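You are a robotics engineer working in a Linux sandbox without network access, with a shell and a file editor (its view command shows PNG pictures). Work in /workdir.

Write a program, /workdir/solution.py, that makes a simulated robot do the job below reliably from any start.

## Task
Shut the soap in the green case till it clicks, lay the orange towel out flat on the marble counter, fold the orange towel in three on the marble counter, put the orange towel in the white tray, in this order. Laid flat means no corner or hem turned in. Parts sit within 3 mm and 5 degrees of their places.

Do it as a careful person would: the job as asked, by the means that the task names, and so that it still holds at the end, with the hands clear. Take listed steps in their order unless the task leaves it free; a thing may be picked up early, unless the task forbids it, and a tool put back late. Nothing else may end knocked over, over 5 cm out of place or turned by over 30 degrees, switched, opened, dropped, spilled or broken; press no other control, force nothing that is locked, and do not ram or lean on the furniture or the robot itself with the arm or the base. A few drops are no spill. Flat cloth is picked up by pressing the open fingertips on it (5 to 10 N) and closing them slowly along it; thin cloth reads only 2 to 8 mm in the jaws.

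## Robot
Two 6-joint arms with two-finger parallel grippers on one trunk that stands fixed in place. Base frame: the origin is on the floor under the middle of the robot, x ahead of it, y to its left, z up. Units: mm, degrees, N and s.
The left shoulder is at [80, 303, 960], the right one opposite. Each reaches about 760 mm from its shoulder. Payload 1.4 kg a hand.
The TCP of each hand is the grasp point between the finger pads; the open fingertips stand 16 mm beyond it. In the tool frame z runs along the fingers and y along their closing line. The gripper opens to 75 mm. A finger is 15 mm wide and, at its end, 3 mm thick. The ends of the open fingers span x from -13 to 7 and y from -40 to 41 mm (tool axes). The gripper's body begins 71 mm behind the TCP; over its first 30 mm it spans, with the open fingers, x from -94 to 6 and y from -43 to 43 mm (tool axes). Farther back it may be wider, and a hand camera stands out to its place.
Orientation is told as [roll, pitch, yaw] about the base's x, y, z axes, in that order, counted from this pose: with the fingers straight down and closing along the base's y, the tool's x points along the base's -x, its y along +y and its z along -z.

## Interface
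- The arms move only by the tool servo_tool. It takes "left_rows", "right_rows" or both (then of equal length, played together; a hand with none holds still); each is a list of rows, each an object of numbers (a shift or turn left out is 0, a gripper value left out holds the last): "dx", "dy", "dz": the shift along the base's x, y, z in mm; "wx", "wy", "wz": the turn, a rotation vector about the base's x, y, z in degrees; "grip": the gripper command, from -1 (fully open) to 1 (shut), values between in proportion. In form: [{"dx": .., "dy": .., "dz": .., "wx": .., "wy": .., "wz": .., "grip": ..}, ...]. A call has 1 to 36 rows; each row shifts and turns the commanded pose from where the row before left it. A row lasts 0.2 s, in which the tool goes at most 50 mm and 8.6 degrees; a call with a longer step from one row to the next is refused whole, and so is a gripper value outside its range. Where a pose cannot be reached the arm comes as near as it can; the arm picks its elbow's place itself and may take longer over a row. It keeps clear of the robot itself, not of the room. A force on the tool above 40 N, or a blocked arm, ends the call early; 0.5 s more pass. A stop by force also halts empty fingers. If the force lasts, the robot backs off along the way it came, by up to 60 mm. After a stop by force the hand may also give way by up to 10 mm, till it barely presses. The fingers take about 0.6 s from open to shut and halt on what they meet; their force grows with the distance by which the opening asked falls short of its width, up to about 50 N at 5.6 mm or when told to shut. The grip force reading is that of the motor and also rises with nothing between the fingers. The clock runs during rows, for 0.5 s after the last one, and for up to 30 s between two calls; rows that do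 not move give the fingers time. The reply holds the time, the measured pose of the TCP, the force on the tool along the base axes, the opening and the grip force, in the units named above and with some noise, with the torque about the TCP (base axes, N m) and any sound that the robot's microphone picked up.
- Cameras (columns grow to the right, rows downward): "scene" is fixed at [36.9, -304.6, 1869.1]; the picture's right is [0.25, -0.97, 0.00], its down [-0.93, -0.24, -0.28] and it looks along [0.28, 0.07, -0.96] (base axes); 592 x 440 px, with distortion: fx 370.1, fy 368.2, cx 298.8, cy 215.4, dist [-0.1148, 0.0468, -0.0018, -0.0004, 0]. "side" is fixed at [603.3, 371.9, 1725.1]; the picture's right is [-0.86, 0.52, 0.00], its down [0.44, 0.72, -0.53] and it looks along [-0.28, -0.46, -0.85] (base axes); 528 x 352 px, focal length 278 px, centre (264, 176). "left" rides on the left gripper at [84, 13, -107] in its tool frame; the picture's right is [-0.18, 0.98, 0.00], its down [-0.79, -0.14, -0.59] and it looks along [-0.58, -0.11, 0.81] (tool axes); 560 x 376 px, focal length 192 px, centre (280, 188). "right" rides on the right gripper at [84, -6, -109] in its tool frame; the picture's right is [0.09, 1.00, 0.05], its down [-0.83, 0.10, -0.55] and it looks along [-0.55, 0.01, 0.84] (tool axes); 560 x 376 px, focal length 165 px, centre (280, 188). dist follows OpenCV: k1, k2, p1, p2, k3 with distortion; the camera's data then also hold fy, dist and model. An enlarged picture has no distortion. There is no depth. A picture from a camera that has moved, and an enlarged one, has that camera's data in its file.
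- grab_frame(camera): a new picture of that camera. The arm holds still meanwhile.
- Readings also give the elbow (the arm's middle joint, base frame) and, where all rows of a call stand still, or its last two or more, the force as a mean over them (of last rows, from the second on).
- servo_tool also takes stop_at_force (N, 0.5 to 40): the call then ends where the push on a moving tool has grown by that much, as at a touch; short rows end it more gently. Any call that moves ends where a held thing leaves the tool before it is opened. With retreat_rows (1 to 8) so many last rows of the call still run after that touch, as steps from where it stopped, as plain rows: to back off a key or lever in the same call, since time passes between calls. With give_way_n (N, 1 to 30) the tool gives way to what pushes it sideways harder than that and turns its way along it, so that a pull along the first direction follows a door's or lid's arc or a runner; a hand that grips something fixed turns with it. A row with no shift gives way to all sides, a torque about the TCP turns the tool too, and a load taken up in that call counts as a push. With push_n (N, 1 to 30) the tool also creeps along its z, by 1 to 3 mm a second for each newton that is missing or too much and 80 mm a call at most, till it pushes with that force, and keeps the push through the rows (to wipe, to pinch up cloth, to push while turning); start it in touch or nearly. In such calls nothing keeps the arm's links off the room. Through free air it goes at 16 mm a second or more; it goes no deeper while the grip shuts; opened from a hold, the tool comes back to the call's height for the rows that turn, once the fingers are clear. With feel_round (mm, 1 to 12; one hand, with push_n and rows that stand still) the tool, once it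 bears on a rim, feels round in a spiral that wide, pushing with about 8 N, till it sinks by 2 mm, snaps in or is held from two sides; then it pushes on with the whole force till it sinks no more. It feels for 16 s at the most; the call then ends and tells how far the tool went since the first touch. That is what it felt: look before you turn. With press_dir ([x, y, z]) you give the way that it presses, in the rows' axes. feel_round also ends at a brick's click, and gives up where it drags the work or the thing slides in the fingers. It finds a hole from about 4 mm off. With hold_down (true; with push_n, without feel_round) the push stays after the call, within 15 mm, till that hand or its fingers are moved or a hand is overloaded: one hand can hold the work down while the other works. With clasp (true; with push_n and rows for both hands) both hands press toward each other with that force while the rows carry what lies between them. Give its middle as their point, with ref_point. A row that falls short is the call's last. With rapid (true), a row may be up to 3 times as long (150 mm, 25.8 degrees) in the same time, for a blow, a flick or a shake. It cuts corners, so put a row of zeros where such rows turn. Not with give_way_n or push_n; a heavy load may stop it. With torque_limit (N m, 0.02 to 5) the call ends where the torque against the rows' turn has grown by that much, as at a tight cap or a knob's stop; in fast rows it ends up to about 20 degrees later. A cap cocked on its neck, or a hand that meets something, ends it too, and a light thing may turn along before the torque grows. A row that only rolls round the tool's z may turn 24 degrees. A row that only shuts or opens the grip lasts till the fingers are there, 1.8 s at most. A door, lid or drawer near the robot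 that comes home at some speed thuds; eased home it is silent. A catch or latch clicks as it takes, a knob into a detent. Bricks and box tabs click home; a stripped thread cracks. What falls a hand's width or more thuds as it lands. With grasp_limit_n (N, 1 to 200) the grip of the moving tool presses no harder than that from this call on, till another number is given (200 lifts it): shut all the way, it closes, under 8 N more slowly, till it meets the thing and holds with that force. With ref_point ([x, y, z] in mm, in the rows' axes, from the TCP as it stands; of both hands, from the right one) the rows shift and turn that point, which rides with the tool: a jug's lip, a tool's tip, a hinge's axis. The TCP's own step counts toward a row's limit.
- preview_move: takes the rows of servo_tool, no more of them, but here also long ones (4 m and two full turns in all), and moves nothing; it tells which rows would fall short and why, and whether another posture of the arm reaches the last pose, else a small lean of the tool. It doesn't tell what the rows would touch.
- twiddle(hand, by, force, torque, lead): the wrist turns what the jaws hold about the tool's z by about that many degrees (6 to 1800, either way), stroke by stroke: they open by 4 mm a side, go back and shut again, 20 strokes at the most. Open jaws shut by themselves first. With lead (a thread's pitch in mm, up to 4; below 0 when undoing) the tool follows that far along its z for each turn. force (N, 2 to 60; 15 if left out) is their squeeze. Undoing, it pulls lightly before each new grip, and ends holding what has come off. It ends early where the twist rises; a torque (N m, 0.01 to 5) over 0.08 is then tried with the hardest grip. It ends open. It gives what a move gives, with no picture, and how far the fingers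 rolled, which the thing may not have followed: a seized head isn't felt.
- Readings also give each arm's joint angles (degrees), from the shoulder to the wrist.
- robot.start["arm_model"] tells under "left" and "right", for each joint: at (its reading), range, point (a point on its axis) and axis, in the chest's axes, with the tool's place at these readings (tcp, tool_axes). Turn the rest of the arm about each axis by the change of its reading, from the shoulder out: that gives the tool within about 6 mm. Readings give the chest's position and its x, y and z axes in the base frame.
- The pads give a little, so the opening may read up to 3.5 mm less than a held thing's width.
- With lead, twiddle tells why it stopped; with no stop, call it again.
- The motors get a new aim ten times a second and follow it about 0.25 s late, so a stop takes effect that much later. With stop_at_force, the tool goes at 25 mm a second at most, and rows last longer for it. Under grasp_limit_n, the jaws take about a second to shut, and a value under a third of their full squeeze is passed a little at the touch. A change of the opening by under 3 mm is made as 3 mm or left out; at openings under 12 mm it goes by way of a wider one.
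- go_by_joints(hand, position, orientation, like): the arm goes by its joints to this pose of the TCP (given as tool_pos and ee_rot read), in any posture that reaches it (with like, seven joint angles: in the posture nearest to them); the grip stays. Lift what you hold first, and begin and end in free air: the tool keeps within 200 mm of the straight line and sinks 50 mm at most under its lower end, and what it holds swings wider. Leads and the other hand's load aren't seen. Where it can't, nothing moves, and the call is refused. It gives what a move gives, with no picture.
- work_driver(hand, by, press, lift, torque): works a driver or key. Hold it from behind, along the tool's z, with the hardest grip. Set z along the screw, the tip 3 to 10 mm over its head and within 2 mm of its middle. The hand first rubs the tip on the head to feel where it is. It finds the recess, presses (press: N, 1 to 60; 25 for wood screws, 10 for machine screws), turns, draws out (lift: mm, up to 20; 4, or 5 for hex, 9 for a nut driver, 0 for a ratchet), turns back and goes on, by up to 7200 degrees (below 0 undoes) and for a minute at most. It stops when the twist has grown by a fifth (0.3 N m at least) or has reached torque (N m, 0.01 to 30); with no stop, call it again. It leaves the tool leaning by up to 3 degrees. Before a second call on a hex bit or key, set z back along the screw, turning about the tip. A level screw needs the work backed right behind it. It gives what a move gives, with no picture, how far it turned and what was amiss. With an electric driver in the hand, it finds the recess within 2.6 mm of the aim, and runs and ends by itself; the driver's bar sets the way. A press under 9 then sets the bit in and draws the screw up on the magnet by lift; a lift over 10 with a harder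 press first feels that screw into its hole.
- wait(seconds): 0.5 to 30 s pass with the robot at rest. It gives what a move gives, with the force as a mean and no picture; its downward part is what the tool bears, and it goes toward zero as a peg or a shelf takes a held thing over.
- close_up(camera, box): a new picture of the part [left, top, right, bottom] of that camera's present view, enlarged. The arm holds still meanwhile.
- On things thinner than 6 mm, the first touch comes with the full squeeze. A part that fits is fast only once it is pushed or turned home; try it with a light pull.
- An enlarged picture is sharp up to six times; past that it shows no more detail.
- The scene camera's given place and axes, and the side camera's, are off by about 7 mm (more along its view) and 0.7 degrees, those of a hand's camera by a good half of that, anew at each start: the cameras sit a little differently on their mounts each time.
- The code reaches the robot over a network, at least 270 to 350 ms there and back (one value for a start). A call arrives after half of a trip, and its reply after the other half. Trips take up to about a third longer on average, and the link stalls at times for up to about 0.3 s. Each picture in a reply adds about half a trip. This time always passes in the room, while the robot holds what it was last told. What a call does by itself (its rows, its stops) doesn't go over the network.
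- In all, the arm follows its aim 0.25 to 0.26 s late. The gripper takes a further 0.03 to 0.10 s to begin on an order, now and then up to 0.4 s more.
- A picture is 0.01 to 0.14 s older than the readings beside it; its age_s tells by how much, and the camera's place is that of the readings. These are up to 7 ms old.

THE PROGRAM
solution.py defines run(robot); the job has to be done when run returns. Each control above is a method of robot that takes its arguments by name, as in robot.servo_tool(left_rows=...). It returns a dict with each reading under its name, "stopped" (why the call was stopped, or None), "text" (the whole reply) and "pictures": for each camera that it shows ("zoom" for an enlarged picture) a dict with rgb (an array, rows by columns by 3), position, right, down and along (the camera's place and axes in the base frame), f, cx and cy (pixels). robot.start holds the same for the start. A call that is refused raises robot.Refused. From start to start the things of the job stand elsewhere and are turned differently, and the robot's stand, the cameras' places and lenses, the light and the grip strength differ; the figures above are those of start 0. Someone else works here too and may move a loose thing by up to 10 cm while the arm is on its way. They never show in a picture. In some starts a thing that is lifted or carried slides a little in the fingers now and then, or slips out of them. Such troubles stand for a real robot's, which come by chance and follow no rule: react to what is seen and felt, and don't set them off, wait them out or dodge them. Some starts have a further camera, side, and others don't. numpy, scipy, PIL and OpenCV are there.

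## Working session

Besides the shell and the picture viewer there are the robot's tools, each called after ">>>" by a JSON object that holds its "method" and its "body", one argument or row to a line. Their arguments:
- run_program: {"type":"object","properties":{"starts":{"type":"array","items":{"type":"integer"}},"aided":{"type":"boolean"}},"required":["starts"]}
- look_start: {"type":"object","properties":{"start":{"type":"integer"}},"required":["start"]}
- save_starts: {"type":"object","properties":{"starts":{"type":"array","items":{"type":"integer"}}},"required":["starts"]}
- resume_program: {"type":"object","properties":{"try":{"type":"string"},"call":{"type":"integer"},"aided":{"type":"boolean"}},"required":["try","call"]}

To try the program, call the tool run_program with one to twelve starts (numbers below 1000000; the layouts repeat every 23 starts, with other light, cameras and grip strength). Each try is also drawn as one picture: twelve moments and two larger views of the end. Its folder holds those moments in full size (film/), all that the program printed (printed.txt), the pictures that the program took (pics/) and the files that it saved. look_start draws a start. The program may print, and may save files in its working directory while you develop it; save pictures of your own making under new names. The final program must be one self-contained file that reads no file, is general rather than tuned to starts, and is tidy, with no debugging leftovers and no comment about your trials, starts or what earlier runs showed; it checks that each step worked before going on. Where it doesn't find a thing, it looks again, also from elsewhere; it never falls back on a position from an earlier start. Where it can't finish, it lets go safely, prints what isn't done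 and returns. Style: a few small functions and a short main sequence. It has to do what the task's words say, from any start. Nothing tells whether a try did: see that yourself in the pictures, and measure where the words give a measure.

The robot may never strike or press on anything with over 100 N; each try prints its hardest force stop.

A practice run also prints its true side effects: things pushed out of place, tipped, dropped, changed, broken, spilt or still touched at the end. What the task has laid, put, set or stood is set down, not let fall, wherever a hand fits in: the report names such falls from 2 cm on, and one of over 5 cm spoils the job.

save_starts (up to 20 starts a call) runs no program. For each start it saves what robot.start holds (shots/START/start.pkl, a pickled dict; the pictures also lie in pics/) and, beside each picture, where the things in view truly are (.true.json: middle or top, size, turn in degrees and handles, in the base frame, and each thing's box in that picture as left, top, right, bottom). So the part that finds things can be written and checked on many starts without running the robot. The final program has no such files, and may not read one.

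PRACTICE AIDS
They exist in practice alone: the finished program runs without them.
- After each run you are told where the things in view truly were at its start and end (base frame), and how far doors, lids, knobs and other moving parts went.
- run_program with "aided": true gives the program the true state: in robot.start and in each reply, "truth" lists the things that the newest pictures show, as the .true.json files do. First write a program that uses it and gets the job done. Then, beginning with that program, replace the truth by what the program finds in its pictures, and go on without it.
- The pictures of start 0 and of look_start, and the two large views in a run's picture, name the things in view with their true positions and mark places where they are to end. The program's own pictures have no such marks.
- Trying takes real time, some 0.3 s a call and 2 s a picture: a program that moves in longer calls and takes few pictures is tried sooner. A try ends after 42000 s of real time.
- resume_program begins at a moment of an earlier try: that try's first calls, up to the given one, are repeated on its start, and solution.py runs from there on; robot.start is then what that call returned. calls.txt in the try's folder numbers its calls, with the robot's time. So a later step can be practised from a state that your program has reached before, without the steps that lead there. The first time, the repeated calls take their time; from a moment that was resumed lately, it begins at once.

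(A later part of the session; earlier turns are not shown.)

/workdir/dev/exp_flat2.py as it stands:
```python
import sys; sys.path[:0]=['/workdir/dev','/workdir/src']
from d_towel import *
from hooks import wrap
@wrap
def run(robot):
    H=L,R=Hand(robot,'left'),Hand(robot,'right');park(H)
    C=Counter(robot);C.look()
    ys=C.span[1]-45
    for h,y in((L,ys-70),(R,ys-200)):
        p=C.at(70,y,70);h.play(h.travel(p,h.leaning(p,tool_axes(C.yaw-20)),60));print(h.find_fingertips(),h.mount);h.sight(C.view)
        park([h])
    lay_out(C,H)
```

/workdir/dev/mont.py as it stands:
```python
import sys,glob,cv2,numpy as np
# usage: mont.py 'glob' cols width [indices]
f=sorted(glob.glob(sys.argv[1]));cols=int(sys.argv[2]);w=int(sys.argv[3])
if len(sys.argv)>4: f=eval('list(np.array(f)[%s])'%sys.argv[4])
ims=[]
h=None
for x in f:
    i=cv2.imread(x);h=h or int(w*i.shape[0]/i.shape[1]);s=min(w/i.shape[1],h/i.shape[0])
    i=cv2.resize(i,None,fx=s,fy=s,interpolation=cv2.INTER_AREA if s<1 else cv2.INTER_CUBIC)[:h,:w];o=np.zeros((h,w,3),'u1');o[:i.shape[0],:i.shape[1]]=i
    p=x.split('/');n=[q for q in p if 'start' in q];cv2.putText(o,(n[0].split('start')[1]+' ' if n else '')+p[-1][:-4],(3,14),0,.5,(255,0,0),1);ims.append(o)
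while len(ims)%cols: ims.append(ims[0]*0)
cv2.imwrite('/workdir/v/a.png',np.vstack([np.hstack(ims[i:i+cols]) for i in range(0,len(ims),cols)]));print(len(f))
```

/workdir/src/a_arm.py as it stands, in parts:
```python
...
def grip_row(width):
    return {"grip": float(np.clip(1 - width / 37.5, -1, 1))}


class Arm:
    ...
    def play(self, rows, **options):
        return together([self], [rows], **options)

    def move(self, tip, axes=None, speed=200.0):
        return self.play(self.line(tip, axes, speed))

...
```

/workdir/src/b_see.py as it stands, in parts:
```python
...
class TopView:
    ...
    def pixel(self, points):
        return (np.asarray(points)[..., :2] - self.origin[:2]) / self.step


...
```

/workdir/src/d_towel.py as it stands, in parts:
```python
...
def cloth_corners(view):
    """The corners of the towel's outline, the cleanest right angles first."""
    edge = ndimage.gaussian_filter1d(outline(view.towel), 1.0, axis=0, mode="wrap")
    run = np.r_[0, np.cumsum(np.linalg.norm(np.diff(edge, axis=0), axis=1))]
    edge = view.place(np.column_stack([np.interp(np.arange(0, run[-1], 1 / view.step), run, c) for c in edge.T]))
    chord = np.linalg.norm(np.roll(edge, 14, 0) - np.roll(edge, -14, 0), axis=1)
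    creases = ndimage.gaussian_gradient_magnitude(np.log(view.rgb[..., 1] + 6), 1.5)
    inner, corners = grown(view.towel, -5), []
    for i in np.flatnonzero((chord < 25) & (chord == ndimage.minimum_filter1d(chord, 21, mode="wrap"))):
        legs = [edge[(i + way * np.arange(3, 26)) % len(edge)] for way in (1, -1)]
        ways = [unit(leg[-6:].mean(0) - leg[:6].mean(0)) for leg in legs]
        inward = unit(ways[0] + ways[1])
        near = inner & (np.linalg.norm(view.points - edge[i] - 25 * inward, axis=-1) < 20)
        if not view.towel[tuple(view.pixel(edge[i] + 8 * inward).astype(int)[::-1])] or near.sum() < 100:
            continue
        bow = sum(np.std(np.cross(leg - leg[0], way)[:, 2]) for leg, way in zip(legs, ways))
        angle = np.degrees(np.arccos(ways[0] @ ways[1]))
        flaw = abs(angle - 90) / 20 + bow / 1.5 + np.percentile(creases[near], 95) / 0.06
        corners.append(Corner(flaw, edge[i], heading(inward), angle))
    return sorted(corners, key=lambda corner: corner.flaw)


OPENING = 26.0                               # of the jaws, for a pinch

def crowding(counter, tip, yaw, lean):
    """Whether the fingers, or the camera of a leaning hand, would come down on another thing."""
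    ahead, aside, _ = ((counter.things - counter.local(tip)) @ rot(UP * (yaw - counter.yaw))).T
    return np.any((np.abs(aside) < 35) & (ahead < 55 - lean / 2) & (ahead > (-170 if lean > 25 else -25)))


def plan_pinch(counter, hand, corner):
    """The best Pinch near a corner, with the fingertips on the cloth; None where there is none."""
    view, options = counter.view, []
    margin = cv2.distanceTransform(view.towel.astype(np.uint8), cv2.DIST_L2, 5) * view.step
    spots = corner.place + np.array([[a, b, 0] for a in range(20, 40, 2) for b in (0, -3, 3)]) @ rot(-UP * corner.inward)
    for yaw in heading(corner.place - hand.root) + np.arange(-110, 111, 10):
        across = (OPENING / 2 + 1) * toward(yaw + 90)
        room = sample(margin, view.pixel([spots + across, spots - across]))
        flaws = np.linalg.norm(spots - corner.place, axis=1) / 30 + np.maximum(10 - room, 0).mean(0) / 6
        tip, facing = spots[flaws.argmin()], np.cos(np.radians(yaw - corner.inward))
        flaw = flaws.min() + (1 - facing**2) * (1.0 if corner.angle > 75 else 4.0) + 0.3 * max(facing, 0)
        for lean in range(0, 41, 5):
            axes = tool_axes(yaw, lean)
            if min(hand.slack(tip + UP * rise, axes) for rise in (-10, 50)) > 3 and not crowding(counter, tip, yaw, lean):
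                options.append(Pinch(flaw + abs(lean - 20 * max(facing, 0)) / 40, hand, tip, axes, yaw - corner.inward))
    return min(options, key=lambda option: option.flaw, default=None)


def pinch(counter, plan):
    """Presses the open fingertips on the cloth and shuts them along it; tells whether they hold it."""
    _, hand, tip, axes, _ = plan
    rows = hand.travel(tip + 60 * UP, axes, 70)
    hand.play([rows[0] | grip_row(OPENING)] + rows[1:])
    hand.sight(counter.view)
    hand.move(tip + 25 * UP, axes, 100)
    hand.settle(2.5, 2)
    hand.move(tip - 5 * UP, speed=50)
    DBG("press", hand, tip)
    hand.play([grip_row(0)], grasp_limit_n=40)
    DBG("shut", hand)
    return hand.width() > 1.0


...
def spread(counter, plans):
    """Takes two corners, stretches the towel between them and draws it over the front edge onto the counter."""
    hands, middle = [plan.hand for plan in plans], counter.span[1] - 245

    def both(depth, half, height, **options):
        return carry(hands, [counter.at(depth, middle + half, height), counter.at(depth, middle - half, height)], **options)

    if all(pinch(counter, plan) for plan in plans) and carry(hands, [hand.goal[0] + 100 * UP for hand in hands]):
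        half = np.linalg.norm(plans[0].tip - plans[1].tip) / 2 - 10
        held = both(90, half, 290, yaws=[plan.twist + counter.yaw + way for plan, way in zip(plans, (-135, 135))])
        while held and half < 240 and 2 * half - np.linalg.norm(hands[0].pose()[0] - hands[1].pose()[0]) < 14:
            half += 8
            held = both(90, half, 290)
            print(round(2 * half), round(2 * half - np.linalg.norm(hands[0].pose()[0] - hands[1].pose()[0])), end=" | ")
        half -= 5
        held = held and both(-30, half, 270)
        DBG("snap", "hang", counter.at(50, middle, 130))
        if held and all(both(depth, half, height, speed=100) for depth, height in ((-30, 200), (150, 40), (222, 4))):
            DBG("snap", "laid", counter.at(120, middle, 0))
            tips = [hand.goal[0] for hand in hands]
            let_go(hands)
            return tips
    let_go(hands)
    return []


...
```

>>> {"method": "run_program", "body": {
  "starts": [2,12,13,14],
  "aided": true
}}

```text
start 2: the program ran to its end; ended at 269 s after 132 calls; force stops 0; side effects: none; picture: runs/018_start2/film.png
truly, at the start (base frame, mm): green soap case middle [408.0, 227.0, 780.0], turned -20.0 degrees; small soap cake middle [329.0, 234.0, 781.0], turned -12.0 degrees; soap case lid middle [497.0, 213.0, 780.0], turned -7.0 degrees; orange towel middle [452.0, -304.0, 783.0], its own corners [[411.0, -213.0, 767.0], [531.0, -300.0, 767.0], [613.0, -312.0, 772.0], [331.0, -389.0, 767.0]], 36% lying open; marble counter top [416.0, 264.0, 765.0], turned -87.0 degrees; white tray top [418.0, 451.0, 768.0], turned 3.0 degrees; white tray middle [418.0, 451.0, 777.0], turned 3.0 degrees; tablet middle [571.0, -156.0, 771.0], turned 10.0 degrees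; soap board middle [426.0, 216.0, 767.0], turned -11.0 degrees; tablet counting tray middle [583.0, -108.0, 769.0], turned -80.0 degrees; tablet middle [603.0, -105.0, 771.0], turned 10.0 degrees; tablet middle [610.0, -149.0, 771.0], turned 10.0 degrees; blue face flannel middle [567.0, 662.0, 770.0], its own corners [[542.0, 572.0, 767.0], [543.0, 573.0, 773.0], [520.0, 739.0, 773.0], [516.0, 739.0, 767.0]], 56% lying open; medicine cup middle [594.0, -257.0, 785.0], turned 3.0 degrees; top tablet drawer middle [393.0, 478.0, 582.0], slid to 42.6 (shut 0.0, open 380.0); comb middle [623.0, 479.0, 767.0], turned -89.0 degrees
truly, at the end (base frame, mm): green soap case middle [408.0, 227.0, 780.0], turned -20.0 degrees; small soap cake middle [329.0, 234.0, 781.0], turned -12.0 degrees; soap case lid middle [497.0, 213.0, 780.0], turned -7.0 degrees; orange towel middle [454.0, -304.0, 780.0], its own corners [[410.0, -213.0, 767.0], [532.0, -299.0, 767.0], [614.0, -280.0, 768.0], [341.0, -366.0, 769.0]], 37% lying open; marble counter top [416.0, 264.0, 765.0], turned -87.0 degrees; white tray top [418.0, 451.0, 768.0], turned 3.0 degrees; white tray middle [418.0, 451.0, 777.0], turned 3.0 degrees; grey face flannel middle [452.0, -520.0, 770.0], its own corners [[557.0, -553.0, 767.0], [556.0, -552.0, 773.0], [360.0, -573.0, 773.0], [360.0, -577.0, 767.0]], 55% lying open
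truly, parts that move: top tablet drawer slides from 0 (shut) to 380 (open) mm: 42.6 at the start, 42.6 to 42.6 on the way, 42.6 at the end; top hearing drawer slides from 0 (shut) to 380 (open) mm: 0 at the start, 0 to 0 on the way, 0 at the end; tuesday lid turns from 0 (shut) to 115 (open) degrees: -0 at the start, -0 to -0 on the way, -0 at the end; monday lid turns from 0 (shut) to 115 (open) degrees: -0 at the start, -0 to -0 on the way, -0 at the end; wednesday lid turns from 0 (shut) to 115 (open) degrees: -0 at the start, -0 to -0 on the way, -0 at the end; water thermometer power button slides from 0 (shut) to 3 (open) mm: -0 at the start, -0 to -0 on the way, -0 at the end
None

start 12: the program ran to its end; ended at 263 s after 124 calls; force stops 0; side effects: none; picture: runs/018_start12/film.png
truly, at the start (base frame, mm): green soap case middle [498.0, 165.0, 771.0], turned 22.0 degrees; small soap cake middle [404.0, 101.0, 773.0], turned 138.0 degrees; soap case lid middle [584.0, 182.0, 772.0], turned -10.0 degrees; orange towel middle [536.0, -387.0, 775.0], its own corners [[513.0, -293.0, 759.0], [616.0, -400.0, 759.0], [688.0, -434.0, 764.0], [409.0, -447.0, 760.0]], 33% lying open; marble counter top [498.0, 184.0, 756.0], turned -84.0 degrees; white tray top [499.0, 364.0, 760.0], turned 7.0 degrees; white tray middle [499.0, 364.0, 769.0], turned 7.0 degrees; soap board middle [507.0, 176.0, 759.0], turned 11.0 degrees; tablet counting tray middle [681.0, -170.0, 761.0], turned -84.0 degrees
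truly, at the end (base frame, mm): green soap case middle [498.0, 165.0, 771.0], turned 22.0 degrees; small soap cake middle [404.0, 101.0, 773.0], turned 138.0 degrees; soap case lid middle [584.0, 182.0, 772.0], turned -10.0 degrees; orange towel middle [536.0, -393.0, 774.0], its own corners [[510.0, -293.0, 764.0], [616.0, -400.0, 759.0], [688.0, -434.0, 764.0], [407.0, -485.0, 760.0]], 37% lying open; marble counter top [498.0, 184.0, 756.0], turned -84.0 degrees; white tray top [499.0, 364.0, 760.0], turned 7.0 degrees
truly, parts that move: top hearing drawer slides from 0 (shut) to 380 (open) mm: 0 at the start, 0 to 0 on the way, 0 at the end; monday lid turns from 0 (shut) to 115 (open) degrees: -0 at the start, -0 to -0 on the way, -0 at the end; sunday lid turns from 0 (shut) to 115 (open) degrees: -0 at the start, -0 to -0 on the way, -0 at the end; tuesday lid turns from 0 (shut) to 115 (open) degrees: -0 at the start, -0 to -0 on the way, -0 at the end; wednesday lid turns from 0 (shut) to 115 (open) degrees: -0 at the start, -0 to -0 on the way, -0 at the end; saturday lid turns from 0 (shut) to 115 (open) degrees: -0 at the start, -0 to -0 on the way, -0 at the end; main top cupboard door turns from 0 (shut) to 100 (open) degrees: 0 at the start, 0 to 0 on the way, 0 at the end; friday lid turns from 0 (shut) to 115 (open) degrees: -0 at the start, -0 to -0 on the way, -0 at the end
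None  IndexError('index 300 is out of bounds for axis 1 with size 300')

start 13: the program ran to its end; ended at 282 s after 133 calls; force stops 0; side effects: none; picture: runs/018_start13/film.png
truly, at the start (base frame, mm): green soap case middle [385.0, 215.0, 773.0], turned -7.0 degrees; small soap cake middle [307.0, 197.0, 775.0], turned -96.0 degrees; soap case lid middle [485.0, 198.0, 774.0], turned 173.0 degrees; orange towel middle [443.0, -338.0, 776.0], its own corners [[409.0, -248.0, 761.0], [522.0, -342.0, 761.0], [605.0, -348.0, 766.0], [321.0, -403.0, 762.0]], 33% lying open; marble counter top [415.0, 237.0, 758.0], turned -86.0 degrees; white tray top [417.0, 397.0, 762.0], turned 0.0 degrees; white tray middle [417.0, 397.0, 770.0], turned 0.0 degrees; tablet counting tray middle [574.0, -128.0, 763.0], turned -117.0 degrees; soap board middle [408.0, 211.0, 761.0], turned -5.0 degrees; medicine cup middle [595.0, -283.0, 778.0], turned 4.0 degrees; blue face flannel middle [564.0, 636.0, 763.0], its own corners [[539.0, 546.0, 761.0], [540.0, 547.0, 766.0], [516.0, 713.0, 766.0], [513.0, 712.0, 761.0]], 56% lying open; tablet crusher middle [586.0, 91.0, 791.0], turned -19.0 degrees; crusher lever middle [610.0, 161.0, 902.0], turned to 80.0 degrees (shut 0.0, open 80.0); comb middle [627.0, 414.0, 760.0], turned -90.0 degrees; medicine cup middle [665.0, -279.0, 778.0], turned 4.0 degrees; top tablet drawer middle [434.0, 453.0, 576.0], slid to 0.0 (shut 0.0, open 380.0)
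truly, at the end (base frame, mm): green soap case middle [385.0, 215.0, 773.0], turned -7.0 degrees; small soap cake middle [307.0, 197.0, 775.0], turned -96.0 degrees; soap case lid middle [485.0, 198.0, 774.0], turned 173.0 degrees; orange towel middle [454.0, -337.0, 773.0], its own corners [[415.0, -238.0, 763.0], [529.0, -345.0, 761.0], [606.0, -317.0, 761.0], [333.0, -368.0, 764.0]], 37% lying open; marble counter top [415.0, 237.0, 758.0], turned -86.0 degrees; white tray top [417.0, 397.0, 762.0], turned 0.0 degrees; grey face flannel middle [455.0, -547.0, 763.0], its own corners [[561.0, -579.0, 761.0], [560.0, -578.0, 766.0], [363.0, -601.0, 766.0], [363.0, -604.0, 761.0]], 55% lying open; white tray middle [417.0, 397.0, 770.0], turned 0.0 degrees
truly, parts that move: crusher lever turns from 0 (shut) to 80 (open) degrees: 80 at the start, 80 to 80 on the way, 80 at the end; top tablet drawer slides from 0 (shut) to 380 (open) mm: 0 at the start, 0 to 0 on the way, 0 at the end; top hearing drawer slides from 0 (shut) to 380 (open) mm: 25.4 at the start, 25.4 to 25.4 on the way, 25.4 at the end; sunday lid turns from 0 (shut) to 115 (open) degrees: -0 at the start, -0 to -0 on the way, -0 at the end; monday lid turns from 0 (shut) to 115 (open) degrees: -0 at the start, -0 to -0 on the way, -0 at the end; tuesday lid turns from 0 (shut) to 115 (open) degrees: -0 at the start, -0 to -0 on the way, -0 at the end
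None

start 14: the program ran to its end; ended at 39 s after 24 calls; force stops 0; side effects: none; picture: runs/018_start14/film.png
truly, at the start (base frame, mm): green soap case middle [454.0, 216.0, 784.0], turned 11.0 degrees; small soap cake middle [338.0, 188.0, 786.0], turned 102.0 degrees; soap case lid middle [561.0, 160.0, 783.0], turned -76.0 degrees; orange towel middle [509.0, -377.0, 787.0], its own corners [[491.0, -281.0, 772.0], [585.0, -394.0, 771.0], [656.0, -429.0, 785.0], [367.0, -419.0, 773.0]], 34% lying open; marble counter top [445.0, 215.0, 769.0], turned -84.0 degrees; white tray top [436.0, 394.0, 773.0], turned 5.0 degrees; white tray middle [436.0, 394.0, 781.0], turned 5.0 degrees; soap board middle [451.0, 206.0, 772.0], turned 0.0 degrees; tablet counting tray middle [626.0, -140.0, 774.0], turned -84.0 degrees; blue face flannel middle [580.0, 619.0, 774.0], its own corners [[558.0, 527.0, 772.0], [559.0, 529.0, 777.0], [529.0, 694.0, 777.0], [526.0, 693.0, 772.0]], 56% lying open; medicine cup middle [642.0, -299.0, 789.0], turned 6.0 degrees; comb middle [636.0, 384.0, 771.0], turned -85.0 degrees
truly, at the end (base frame, mm): green soap case middle [454.0, 216.0, 784.0], turned 11.0 degrees; small soap cake middle [338.0, 188.0, 786.0], turned 102.0 degrees; soap case lid middle [561.0, 160.0, 783.0], turned -76.0 degrees; orange towel middle [509.0, -378.0, 786.0], its own corners [[491.0, -281.0, 772.0], [585.0, -394.0, 771.0], [656.0, -429.0, 785.0], [365.0, -421.0, 773.0]], 37% lying open; marble counter top [445.0, 215.0, 769.0], turned -84.0 degrees; white tray top [436.0, 394.0, 773.0], turned 5.0 degrees; white tray middle [436.0, 394.0, 781.0], turned 5.0 degrees; grey face flannel middle [510.0, -567.0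, 774.0], its own corners [[617.0, -596.0, 772.0], [616.0, -595.0, 777.0], [420.0, -624.0, 777.0], [420.0, -627.0, 772.0]], 55% lying open
truly, parts that move: top hearing drawer slides from 0 (shut) to 380 (open) mm: 0 at the start, 0 to 0 on the way, 0 at the end; monday lid turns from 0 (shut) to 115 (open) degrees: -0 at the start, -0 to -0 on the way, -0 at the end; sunday lid turns from 0 (shut) to 115 (open) degrees: -0 at the start, -0 to -0 on the way, -0 at the end; tuesday lid turns from 0 (shut) to 115 (open) degrees: -0 at the start, -0 to -0 on the way, -0 at the end; wednesday lid turns from 0 (shut) to 115 (open) degrees: -0 at the start, -0 to -0 on the way, -0 at the end; water thermometer power button slides from 0 (shut) to 3 (open) mm: -0 at the start, -0 to -0 on the way, -0 at the end; saturday lid turns from 0 (shut) to 115 (open) degrees: -0 at the start, -0 to -0 on the way, -0 at the end; main top cupboard door turns from 0 (shut) to 100 (open) degrees: 0 at the start, 0 to 0 on the way, 0 at the end
None  IndexError('index 302 is out of bounds for axis 1 with size 300')
```

```bash
cd /workdir && paste <(grep ^T runs/018_start2/log.txt | sort) <(grep ^T runs/018_start12/log.txt | sort | cut -dF -f2) <(grep ^T runs/018_start13/log.txt | sort| cut -dF -f2) <(grep ^T runs/018_start14/log.txt | sort| cut -dF -f2); python dev/mont.py 'runs/018_start12/d*.png' 4 420
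```

```text
T 26 28 0 -3 9 F 12.2 z 6 w 2.1 flaw 0.6	 7.3 z 5 w 1.9 flaw 0.5	 8.2 z 4 w 2.7 flaw 2.4	 7.6 z 4 w 4.5 flaw 0.7
T 26 28 90 -3 9 F 10.5 z 7 w 0.0 flaw 1.1	 7.0 z 6 w 2.2 flaw 0.6	 7.5 z 3 w 2.0 flaw 0.5	Traceback (most recent call last):
T 40 35 0 -15 12 F 17.8 z 5 w 4.9 flaw 0.8	 11.7 z 4 w 3.5 flaw 0.4	 19.0 z 2 w 3.5 flaw 0.6	True [-1.5 -1.5  5.2]
T 40 35 0 -3 1 F 11.7 z 6 w 3.4 flaw 0.5	 7.1 z 5 w 4.4 flaw 0.5	 7.7 z 3 w 4.3 flaw 1.9	
T 40 35 0 -3 12 F 9.7 z 6 w 3.1 flaw 0.6	 6.1 z 5 w 3.5 flaw 0.6	 7.9 z 3 w 3.9 flaw 1.4	
T 40 35 0 4 12 F 7.3 z 7 w 4.4 flaw 0.9	 2.9 z 6 w 3.6 flaw 0.8	 4.8 z 7 w 7.4 flaw 2.5	
T 40 35 90 -3 12 F 8.6 z 7 w 6.5 flaw 0.6	 6.1 z 5 w 4.8 flaw 0.7	 9.0 z 3 w 4.3 flaw 0.6	
T 40 42 45 -3 12 F 10.8 z 6 w 3.9 flaw 0.5	 8.8 z 5 w 3.8 flaw 1.0	 10.0 z 4 w 3.9 flaw 0.7	
T 55 42 0 -3 1 F 10.8 z 6 w 3.9 flaw 0.5	 6.1 z 5 w 4.0 flaw 0.4	 7.5 z 3 w 7.0 flaw 0.7	
T 55 42 0 -3 15 F 11.6 z 6 w 4.4 flaw 0.9	 5.5 z 6 w 4.3 flaw 0.6	 10.9 z 4 w 4.3 flaw 0.9	
T 55 42 90 -3 15 F 10.2 z 7 w 5.2 flaw 0.6	 5.8 z 5 w 8.8 flaw 0.6	 10.2 z 8 w 3.5 flaw 1.0	
T 75 52 0 -3 20 F 11.3 z 6 w 4.4 flaw 0.7	Traceback (most recent call last):	 9.3 z 5 w 10.5 flaw 0.6	
True [-2.7 -3.8 -2.8]	True [-0.  -2.7 -3.5]	True [-5.4  0.  -0.1]	
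11
```

View /workdir/v/a.png

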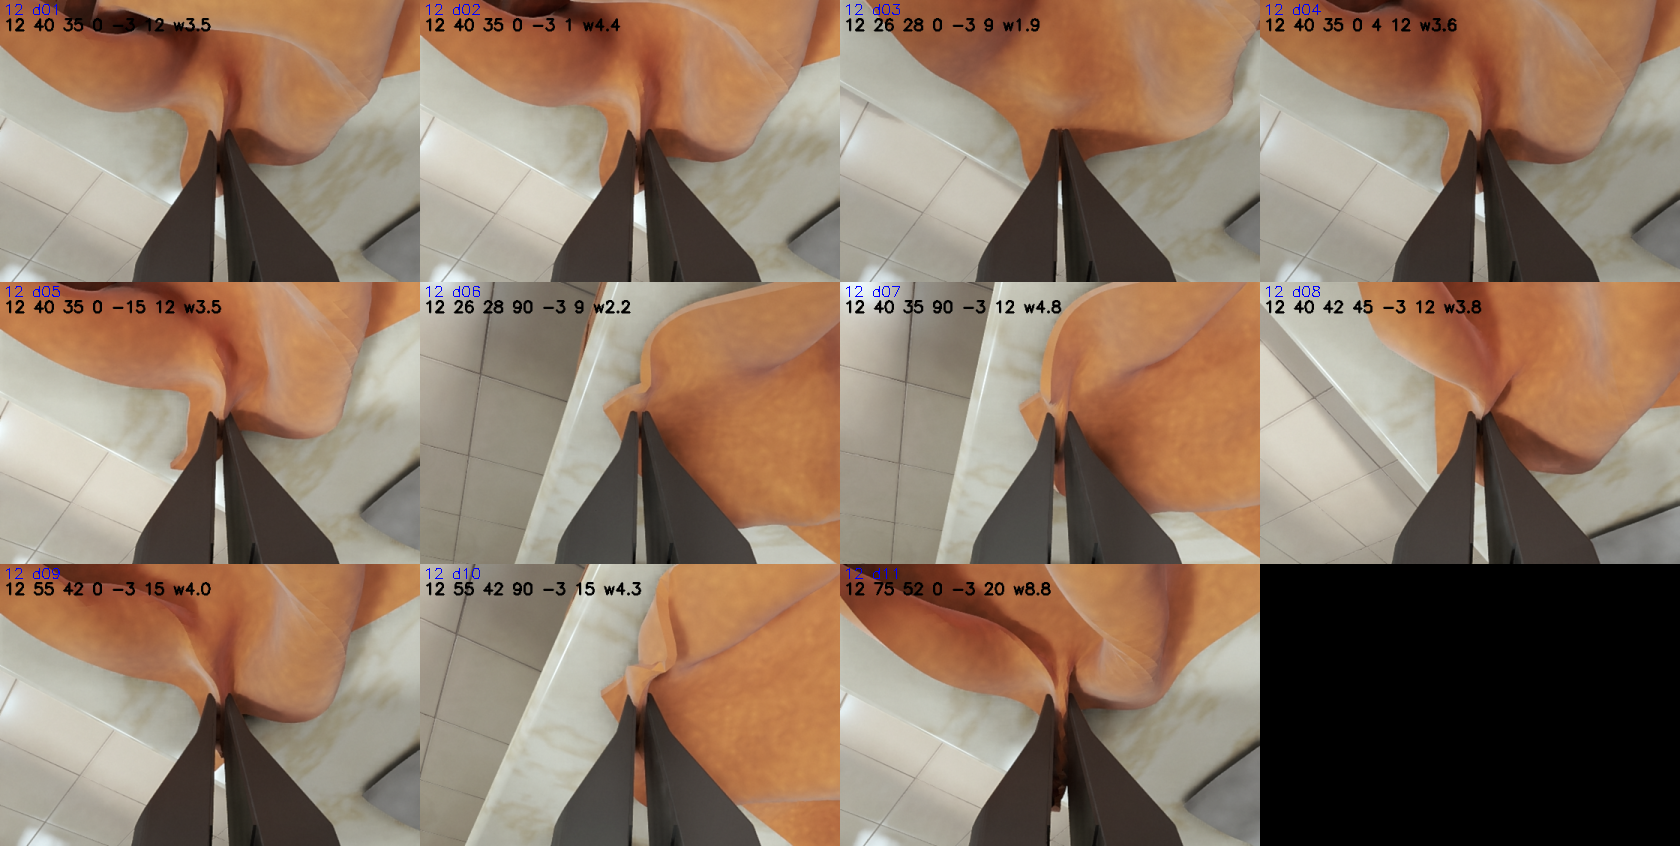

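```bash
cd /workdir && python - <<'E'
d=open('/workdir/src/d_towel.py').read()
d=d.replace("OPENING = 26.0","OPENING = 40.0").replace("for a in range(20, 40, 2)","for a in range(28, 46, 2)")
d=d.replace("if not view.towel[tuple(view.pixel(edge[i] + 8 * inward).astype(int)[::-1])] or near.sum() < 100:","if view.towel[np.linalg.norm(view.points - edge[i] - 8 * inward, axis=-1) < 2].sum() < 5 or near.sum() < 100:")
d=d.replace("hand.play([grip_row(0)], grasp_limit_n=40)","hand.play([grip_row(width) for width in (30, 20, 0)], grasp_limit_n=200)")
d=d.replace("hand.move(tip - 5 * UP, speed=50)","hand.move(tip - 2 * UP, speed=50)").replace("np.abs(aside) < 35","np.abs(aside) < 42")
d=d.replace("np.maximum(10 - room, 0).mean(0) / 6","np.maximum(9 - room, 0).mean(0) / 6").replace("/ 2 - 10\n","/ 2 - 25\n").replace("(222, 4)","(215, 3)")
open('/workdir/src/d_towel.py','w').write(d)
E
cp dev/exp_flat2.py solution.py
```

```text
(no output)
```

>>> {"method": "run_program", "body": {
  "starts": [1,2,5,12,13,14],
  "aided": true
}}

```text
start 1: the program ran to its end; ended at 320 s after 154 calls; force stops 0; side effects: none; picture: runs/019_start1/film.png
truly, at the start (base frame, mm): green soap case middle [397.0, 104.0, 773.0], turned 7.0 degrees; small soap cake middle [306.0, 69.0, 775.0], turned 83.0 degrees; soap case lid middle [517.0, 72.0, 772.0], turned -123.0 degrees; orange towel middle [493.0, -447.0, 776.0], its own corners [[440.0, -370.0, 761.0], [573.0, -432.0, 761.0], [657.0, -418.0, 764.0], [407.0, -536.0, 764.0]], 33% lying open; marble counter top [404.0, 146.0, 758.0], turned -84.0 degrees; white tray top [416.0, 310.0, 762.0], turned 5.0 degrees; white tray middle [416.0, 310.0, 770.0], turned 5.0 degrees; tablet middle [540.0,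 -227.0, 764.0], turned -32.0 degrees; tablet middle [564.0, -189.0, 764.0], turned -32.0 degrees; blue face flannel middle [534.0, 552.0, 763.0], its own corners [[514.0, 460.0, 761.0], [515.0, 462.0, 766.0], [483.0, 626.0, 766.0], [480.0, 626.0, 761.0]], 56% lying open; tablet counting tray middle [581.0, -199.0, 763.0], turned -122.0 degrees; tablet middle [574.0, -248.0, 764.0], turned -32.0 degrees; tablet middle [588.0, -151.0, 764.0], turned -32.0 degrees; tablet middle [598.0, -210.0, 764.0], turned -32.0 degrees; soap board middle [406.0, 117.0, 761.0], turned 1.0 degrees; comb middle [588.0, 367.0, 760.0], turned -86.0 degrees
truly, at the end (base frame, mm): green soap case middle [397.0, 104.0, 773.0], turned 7.0 degrees; small soap cake middle [306.0, 69.0, 775.0], turned 83.0 degrees; soap case lid middle [517.0, 72.0, 772.0], turned -123.0 degrees; orange towel middle [415.0, -175.0, 774.0], its own corners [[459.0, -174.0, 760.0], [387.0, 31.0, 769.0], [410.0, -112.0, 760.0], [449.0, -353.0, 760.0]], 35% lying open; marble counter top [404.0, 146.0, 758.0], turned -84.0 degrees; white tray top [416.0, 310.0, 762.0], turned 5.0 degrees; soap board middle [406.0, 117.0, 761.0], turned 1.0 degrees; tablet middle [589.0, -151.0, 764.0], turned -31.0 degrees; tablet crusher middle [635.0, 64.0, 791.0], turned 12.0 degrees; tablet middle [565.0, -190.0, 764.0], turned -31.0 degrees; crusher lever middle [619.0, 136.0, 902.0], turned to 80.0 degrees (shut 0.0, open 80.0); tablet middle [542.0, -228.0, 764.0], turned -31.0 degrees; tablet counting tray middle [583.0, -200.0, 763.0], turned -121.0 degrees; tablet middle [623.0, -172.0, 764.0], turned -31.0 degrees; tablet middle [600.0, -210.0, 764.0], turned -31.0 degrees; tablet middle [577.0, -249.0, 764.0],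 turned -31.0 degrees
truly, parts that move: top hearing drawer slides from 0 (shut) to 380 (open) mm: 0 at the start, 0 to 0 on the way, 0 at the end; thursday lid turns from 0 (shut) to 115 (open) degrees: -0 at the start, -0 to -0 on the way, -0 at the end; sunday lid turns from 0 (shut) to 115 (open) degrees: -0 at the start, -0 to -0 on the way, -0 at the end; crusher lever turns from 0 (shut) to 80 (open) degrees: 80 at the start, 80 to 80 on the way, 80 at the end
[0.33, 0.33, 0.48, 0.49, 0.49, 0.54]

start 2: the program ran to its end; ended at 328 s after 158 calls; force stops 0; side effects: none; picture: runs/019_start2/film.png
truly, at the start (base frame, mm): green soap case middle [408.0, 227.0, 780.0], turned -20.0 degrees; small soap cake middle [329.0, 234.0, 781.0], turned -12.0 degrees; soap case lid middle [497.0, 213.0, 780.0], turned -7.0 degrees; orange towel middle [452.0, -304.0, 783.0], its own corners [[411.0, -213.0, 767.0], [531.0, -300.0, 767.0], [613.0, -312.0, 772.0], [331.0, -389.0, 767.0]], 36% lying open; marble counter top [416.0, 264.0, 765.0], turned -87.0 degrees; white tray top [418.0, 451.0, 768.0], turned 3.0 degrees; white tray middle [418.0, 451.0, 777.0], turned 3.0 degrees; tablet middle [571.0, -156.0, 771.0], turned 10.0 degrees; soap board middle [426.0, 216.0, 767.0], turned -11.0 degrees; tablet counting tray middle [583.0, -108.0, 769.0], turned -80.0 degrees; tablet middle [603.0, -105.0, 771.0], turned 10.0 degrees; tablet middle [610.0, -149.0, 771.0], turned 10.0 degrees; blue face flannel middle [567.0, 662.0, 770.0], its own corners [[542.0, 572.0, 767.0], [543.0, 573.0, 773.0], [520.0, 739.0, 773.0], [516.0, 739.0, 767.0]], 56% lying open; medicine cup middle [594.0, -257.0, 785.0], turned 3.0 degrees;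 top tablet drawer middle [393.0, 478.0, 582.0], slid to 42.6 (shut 0.0, open 380.0); comb middle [623.0, 479.0, 767.0], turned -89.0 degrees
truly, at the end (base frame, mm): green soap case middle [408.0, 227.0, 780.0], turned -20.0 degrees; small soap cake middle [329.0, 234.0, 781.0], turned -12.0 degrees; soap case lid middle [497.0, 213.0, 780.0], turned -7.0 degrees; orange towel middle [367.0, -32.0, 773.0], its own corners [[329.0, 168.0, 772.0], [266.0, -129.0, 694.0], [414.0, -251.0, 767.0], [363.0, 91.0, 767.0]], 63% lying open; marble counter top [416.0, 264.0, 765.0], turned -87.0 degrees; white tray top [418.0, 451.0, 768.0], turned 3.0 degrees; soap board middle [426.0, 216.0, 767.0], turned -11.0 degrees; tablet middle [571.0, -156.0, 771.0], turned 10.0 degrees; medicine cup middle [594.0, -257.0, 785.0], turned 3.0 degrees; tablet middle [563.0, -112.0, 771.0], turned 10.0 degrees; tablet counting tray middle [583.0, -108.0, 769.0], turned -80.0 degrees; tablet middle [555.0, -67.0, 771.0], turned 10.0 degrees; tablet middle [610.0, -149.0, 771.0], turned 10.0 degrees; tablet middle [603.0, -105.0, 771.0], turned 10.0 degrees; tablet middle [595.0, -60.0, 771.0], turned 10.0 degrees; medicine cup middle [663.0, -253.0, 785.0], turned 3.0 degrees
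truly, parts that move: top tablet drawer slides from 0 (shut) to 380 (open) mm: 42.6 at the start, 42.6 to 42.6 on the way, 42.6 at the end; top hearing drawer slides from 0 (shut) to 380 (open) mm: 0 at the start, 0 to 0 on the way, 0 at the end; crusher lever turns from 0 (shut) to 80 (open) degrees: 80 at the start, 80 to 80 on the way, 80 at the end; sunday lid turns from 0 (shut) to 115 (open) degrees: -0 at the start, -0 to -0 on the way, -0 at the end; monday lid turns from 0 (shut) to 115 (open) degrees: -0 at the start, -0 to -0 on the way, -0 at the end; tuesday lid turns from 0 (shut) to 115 (open) degrees: -0 at the start, -0 to -0 on the way, -0 at the end; wednesday lid turns from 0 (shut) to 115 (open) degrees: -0 at the start, -0 to -0 on the way, -0 at the end; water thermometer power button slides from 0 (shut) to 3 (open) mm: -0 at the start, -0 to -0 on the way, -0 at the end
[0.36, 0.41, 0.46, 0.5, 0.59, 0.63]

start 5: the program ran to its end; ended at 325 s after 168 calls; force stops 1, the hardest at 56 N; side effects: none; picture: runs/019_start5/film.png
truly, at the start (base frame, mm): green soap case middle [463.0, 137.0, 782.0], turned 6.0 degrees; small soap cake middle [373.0, 161.0, 783.0], turned -124.0 degrees; soap case lid middle [558.0, 140.0, 782.0], turned -164.0 degrees; orange towel middle [446.0, -393.0, 785.0], its own corners [[384.0, -315.0, 769.0], [524.0, -375.0, 769.0], [597.0, -343.0, 774.0], [364.0, -482.0, 772.0]], 33% lying open; marble counter top [483.0, 144.0, 766.0], turned -92.0 degrees; white tray top [509.0, 324.0, 770.0], turned -4.0 degrees; white tray middle [509.0, 324.0, 779.0], turned -4.0 degrees; tablet counting tray middle [615.0, -221.0, 771.0], turned -46.0 degrees; soap board middle [478.0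, 122.0, 769.0], turned -5.0 degrees; tablet middle [632.0, -267.0, 773.0], turned 44.0 degrees; tablet middle [660.0, -239.0, 773.0], turned 44.0 degrees; medicine cup middle [608.0, -392.0, 787.0], turned -2.0 degrees
truly, at the end (base frame, mm): green soap case middle [465.0, 154.0, 782.0], turned 5.0 degrees; small soap cake middle [374.0, 176.0, 783.0], turned -124.0 degrees; soap case lid middle [560.0, 154.0, 782.0], turned -166.0 degrees; orange towel middle [448.0, -191.0, 776.0], its own corners [[383.0, -374.0, 770.0], [561.0, -148.0, 769.0], [445.0, 47.0, 770.0], [488.0, -287.0, 769.0]], 52% lying open; marble counter top [483.0, 144.0, 766.0], turned -92.0 degrees; white tray top [509.0, 324.0, 770.0], turned -4.0 degrees; soap board middle [480.0, 141.0, 769.0], turned -7.0 degrees; tablet middle [597.0, -175.0, 773.0], turned 44.0 degrees; tablet middle [569.0, -203.0, 773.0], turned 44.0 degrees; crusher lever middle [698.0, 88.0, 911.0], turned to 80.0 degrees (shut 0.0, open 80.0); top hearing drawer middle [470.0, -71.0, 584.0], slid to 35.8 (shut 0.0, open 380.0); tablet crusher middle [713.0, 16.0, 799.0], turned 12.0 degrees; tablet middle [629.0, -207.0, 773.0], turned 44.0 degrees; tablet counting tray middle [615.0, -221.0, 771.0], turned -46.0 degrees; tablet middle [600.0, -235.0, 773.0], turned 44.0 degrees; white tray middle [509.0, 324.0, 779.0], turned -4.0 degrees
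truly, parts that move: top hearing drawer slides from 0 (shut) to 380 (open) mm: 35.8 at the start, 35.8 to 35.8 on the way, 35.8 at the end; crusher lever turns from 0 (shut) to 80 (open) degrees: 80 at the start, 80 to 80 on the way, 80 at the end; tuesday lid turns from 0 (shut) to 115 (open) degrees: -0 at the start, -0 to -0 on the way, -0 at the end; wednesday lid turns from 0 (shut) to 115 (open) degrees: -0 at the start, -0 to -0 on the way, -0 at the end; water thermometer power button slides from 0 (shut) to 3 (open) mm: -0 at the start, -0 to -0 on the way, -0 at the end; thursday lid turns from 0 (shut) to 115 (open) degrees: -0 at the start, -0 to -0 on the way, -0 at the end
[0.33, 0.37, 0.58, 0.7, 0.67, 0.5]

start 12: the program ran to its end; ended at 324 s after 165 calls; force stops 0; side effects: none; picture: runs/019_start12/film.png
truly, at the start (base frame, mm): green soap case middle [498.0, 165.0, 771.0], turned 22.0 degrees; small soap cake middle [404.0, 101.0, 773.0], turned 138.0 degrees; soap case lid middle [584.0, 182.0, 772.0], turned -10.0 degrees; orange towel middle [536.0, -387.0, 775.0], its own corners [[513.0, -293.0, 759.0], [616.0, -400.0, 759.0], [688.0, -434.0, 764.0], [409.0, -447.0, 760.0]], 33% lying open; marble counter top [498.0, 184.0, 756.0], turned -84.0 degrees; white tray top [499.0, 364.0, 760.0], turned 7.0 degrees; white tray middle [499.0, 364.0, 769.0], turned 7.0 degrees; soap board middle [507.0, 176.0, 759.0], turned 11.0 degrees; tablet counting tray middle [681.0, -170.0, 761.0], turned -84.0 degrees
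truly, at the end (base frame, mm): green soap case middle [498.0, 165.0, 771.0], turned 22.0 degrees; small soap cake middle [404.0, 101.0, 773.0], turned 138.0 degrees; soap case lid middle [584.0, 182.0, 772.0], turned -10.0 degrees; orange towel middle [555.0, -153.0, 768.0], its own corners [[539.0, -104.0, 759.0], [481.0, -362.0, 759.0], [523.0, -287.0, 765.0], [576.0, 84.0, 764.0]], 45% lying open; marble counter top [498.0, 184.0, 756.0], turned -84.0 degrees; white tray top [499.0, 364.0, 760.0], turned 7.0 degrees; medicine cup middle [697.0, -329.0, 777.0], turned 6.0 degrees; tablet middle [666.0, -217.0, 763.0], turned 6.0 degrees; soap board middle [507.0, 176.0, 759.0], turned 11.0 degrees; tablet middle [705.0, -213.0, 763.0], turned 6.0 degrees; tablet middle [661.0, -172.0, 763.0], turned 6.0 degrees; medicine cup middle [767.0, -322.0, 777.0], turned 6.0 degrees; tablet crusher middle [725.0, 86.0, 789.0], turned -22.0 degrees; tablet counting tray middle [681.0, -170.0, 761.0], turned -84.0 degrees; tablet middle [701.0, -168.0, 763.0], turned 6.0 degrees; crusher lever middle [752.0, 154.0, 900.0], turned to 80.0 degrees (shut 0.0, open 80.0)
truly, parts that move: top hearing drawer slides from 0 (shut) to 380 (open) mm: 0 at the start, 0 to 0 on the way, 0 at the end; crusher lever turns from 0 (shut) to 80 (open) degrees: 80 at the start, 80 to 80 on the way, 80 at the end; sunday lid turns from 0 (shut) to 115 (open) degrees: -0 at the start, -0 to -0 on the way, -0 at the end; monday lid turns from 0 (shut) to 115 (open) degrees: -0 at the start, -0 to -0 on the way, -0 at the end; tuesday lid turns from 0 (shut) to 115 (open) degrees: -0 at the start, -0 to -0 on the way, -0 at the end; wednesday lid turns from 0 (shut) to 115 (open) degrees: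 -0 at the start, -0 to -0 on the way, -0 at the end; main top cupboard door turns from 0 (shut) to 100 (open) degrees: 0 at the start, 0 to 0 on the way, 0 at the end; saturday lid turns from 0 (shut) to 115 (open) degrees: -0 at the start, -0 to -0 on the way, -0 at the end
[0.33, 0.38, 0.5, 0.43, 0.49, 0.4]

start 13: the program ran to its end; ended at 273 s after 129 calls; force stops 0; side effects: none; picture: runs/019_start13/film.png
truly, at the start (base frame, mm): green soap case middle [385.0, 215.0, 773.0], turned -7.0 degrees; small soap cake middle [307.0, 197.0, 775.0], turned -96.0 degrees; soap case lid middle [485.0, 198.0, 774.0], turned 173.0 degrees; orange towel middle [443.0, -338.0, 776.0], its own corners [[409.0, -248.0, 761.0], [522.0, -342.0, 761.0], [605.0, -348.0, 766.0], [321.0, -403.0, 762.0]], 33% lying open; marble counter top [415.0, 237.0, 758.0], turned -86.0 degrees; white tray top [417.0, 397.0, 762.0], turned 0.0 degrees; white tray middle [417.0, 397.0, 770.0], turned 0.0 degrees; tablet counting tray middle [574.0, -128.0, 763.0], turned -117.0 degrees; soap board middle [408.0, 211.0, 761.0], turned -5.0 degrees; medicine cup middle [595.0, -283.0, 778.0], turned 4.0 degrees; blue face flannel middle [564.0, 636.0, 763.0], its own corners [[539.0, 546.0, 761.0], [540.0, 547.0, 766.0], [516.0, 713.0, 766.0], [513.0, 712.0, 761.0]], 56% lying open; tablet crusher middle [586.0, 91.0, 791.0], turned -19.0 degrees; crusher lever middle [610.0, 161.0, 902.0], turned to 80.0 degrees (shut 0.0, open 80.0); comb middle [627.0, 414.0, 760.0], turned -90.0 degrees; medicine cup middle [665.0, -279.0, 778.0], turned 4.0 degrees; top tablet drawer middle [434.0, 453.0, 576.0], slid to 0.0 (shut 0.0, open 380.0)
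truly, at the end (base frame, mm): green soap case middle [385.0, 215.0, 773.0], turned -7.0 degrees; small soap cake middle [307.0, 197.0, 775.0], turned -96.0 degrees; soap case lid middle [485.0, 198.0, 774.0], turned 173.0 degrees; orange towel middle [442.0, -112.0, 771.0], its own corners [[317.0, 22.0, 761.0], [444.0, -187.0, 761.0], [522.0, -246.0, 764.0], [455.0, 77.0, 767.0]], 45% lying open; marble counter top [415.0, 237.0, 758.0], turned -86.0 degrees; white tray top [417.0, 397.0, 762.0], turned 0.0 degrees; tablet middle [543.0, -158.0, 764.0], turned -25.0 degrees; tablet middle [579.0, -175.0, 764.0], turned -25.0 degrees; tablet crusher middle [586.0, 91.0, 791.0], turned -19.0 degrees; medicine cup middle [595.0, -283.0, 778.0], turned 4.0 degrees; tablet middle [562.0, -117.0, 764.0], turned -25.0 degrees; tablet counting tray middle [580.0, -126.0, 763.0], turned -115.0 degrees; tablet middle [598.0, -134.0, 764.0], turned -25.0 degrees; crusher lever middle [610.0, 161.0, 902.0], turned to 80.0 degrees (shut 0.0, open 80.0); tablet middle [581.0, -77.0, 764.0], turned -25.0 degrees; tablet middle [617.0, -93.0, 764.0], turned -25.0 degrees
truly, parts that move: crusher lever turns from 0 (shut) to 80 (open) degrees: 80 at the start, 80 to 80 on the way, 80 at the end; top tablet drawer slides from 0 (shut) to 380 (open) mm: 0 at the start, 0 to 0 on the way, 0 at the end; top hearing drawer slides from 0 (shut) to 380 (open) mm: 25.4 at the start, 25.4 to 25.4 on the way, 25.4 at the end; sunday lid turns from 0 (shut) to 115 (open) degrees: -0 at the start, -0 to -0 on the way, -0 at the end; monday lid turns from 0 (shut) to 115 (open) degrees: -0 at the start, -0 to -0 on the way, -0 at the end; tuesday lid turns from 0 (shut) to 115 (open) degrees: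 -0 at the start, -0 to -0 on the way, -0 at the end; water thermometer power button slides from 0 (shut) to 3 (open) mm: -0 at the start, -0 to -0 on the way, -0 at the end; main top cupboard door turns from 0 (shut) to 100 (open) degrees: 13 at the start, 13 to 13 on the way, 13 at the end
[0.33, 0.34, 0.29, 0.34, 0.36, 0.36]

start 14: the program ran to its end; ended at 238 s after 131 calls; force stops 0; side effects: none; picture: runs/019_start14/film.png
truly, at the start (base frame, mm): green soap case middle [454.0, 216.0, 784.0], turned 11.0 degrees; small soap cake middle [338.0, 188.0, 786.0], turned 102.0 degrees; soap case lid middle [561.0, 160.0, 783.0], turned -76.0 degrees; orange towel middle [509.0, -377.0, 787.0], its own corners [[491.0, -281.0, 772.0], [585.0, -394.0, 771.0], [656.0, -429.0, 785.0], [367.0, -419.0, 773.0]], 34% lying open; marble counter top [445.0, 215.0, 769.0], turned -84.0 degrees; white tray top [436.0, 394.0, 773.0], turned 5.0 degrees; white tray middle [436.0, 394.0, 781.0], turned 5.0 degrees; soap board middle [451.0, 206.0, 772.0], turned 0.0 degrees; tablet counting tray middle [626.0, -140.0, 774.0], turned -84.0 degrees; blue face flannel middle [580.0, 619.0, 774.0], its own corners [[558.0, 527.0, 772.0], [559.0, 529.0, 777.0], [529.0, 694.0, 777.0], [526.0, 693.0, 772.0]], 56% lying open; medicine cup middle [642.0, -299.0, 789.0], turned 6.0 degrees; comb middle [636.0, 384.0, 771.0], turned -85.0 degrees
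truly, at the end (base frame, mm): green soap case middle [454.0, 216.0, 784.0], turned 11.0 degrees; small soap cake middle [338.0, 188.0, 786.0], turned 102.0 degrees; soap case lid middle [561.0, 160.0, 783.0], turned -76.0 degrees; orange towel middle [437.0, -94.0, 784.0], its own corners [[421.0, 22.0, 771.0], [443.0, -302.0, 779.0], [456.0, -74.0, 772.0], [420.0, 97.0, 771.0]], 41% lying open; marble counter top [445.0, 215.0, 769.0], turned -84.0 degrees; white tray top [436.0, 394.0, 773.0], turned 5.0 degrees; soap board middle [451.0, 206.0, 772.0], turned 0.0 degrees; tablet middle [611.0, -186.0, 775.0], turned 6.0 degrees; medicine cup middle [642.0, -299.0, 789.0], turned 6.0 degrees; tablet middle [602.0, -97.0, 775.0], turned 6.0 degrees; tablet middle [606.0, -141.0, 775.0], turned 6.0 degrees; tablet middle [651.0, -182.0, 775.0], turned 6.0 degrees; crusher lever middle [666.0, 174.0, 913.0], turned to 80.0 degrees (shut 0.0, open 80.0); tablet counting tray middle [626.0, -140.0, 774.0], turned -84.0 degrees; tablet crusher middle [663.0, 100.0, 802.0], turned -2.0 degrees; tablet middle [642.0, -93.0, 775.0], turned 6.0 degrees
truly, parts that move: top hearing drawer slides from 0 (shut) to 380 (open) mm: 0 at the start, 0 to 0 on the way, 0 at the end; crusher lever turns from 0 (shut) to 80 (open) degrees: 80 at the start, 80 to 80 on the way, 80 at the end; sunday lid turns from 0 (shut) to 115 (open) degrees: -0 at the start, -0 to -0 on the way, -0 at the end; monday lid turns from 0 (shut) to 115 (open) degrees: -0 at the start, -0 to -0 on the way, -0 at the end; tuesday lid turns from 0 (shut) to 115 (open) degrees: -0 at the start, -0 to -0 on the way, -0 at the end; wednesday lid turns from 0 (shut) to 115 (open) degrees: -0 at the start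, -0 to -0 on the way, -0 at the end; saturday lid turns from 0 (shut) to 115 (open) degrees: -0 at the start, -0 to -0 on the way, -0 at the end; main top cupboard door turns from 0 (shut) to 100 (open) degrees: 0 at the start, 0 to 0 on the way, 0 at the end
[0.34, 0.39, 0.39, 0.39, 0.4, 0.39]
```

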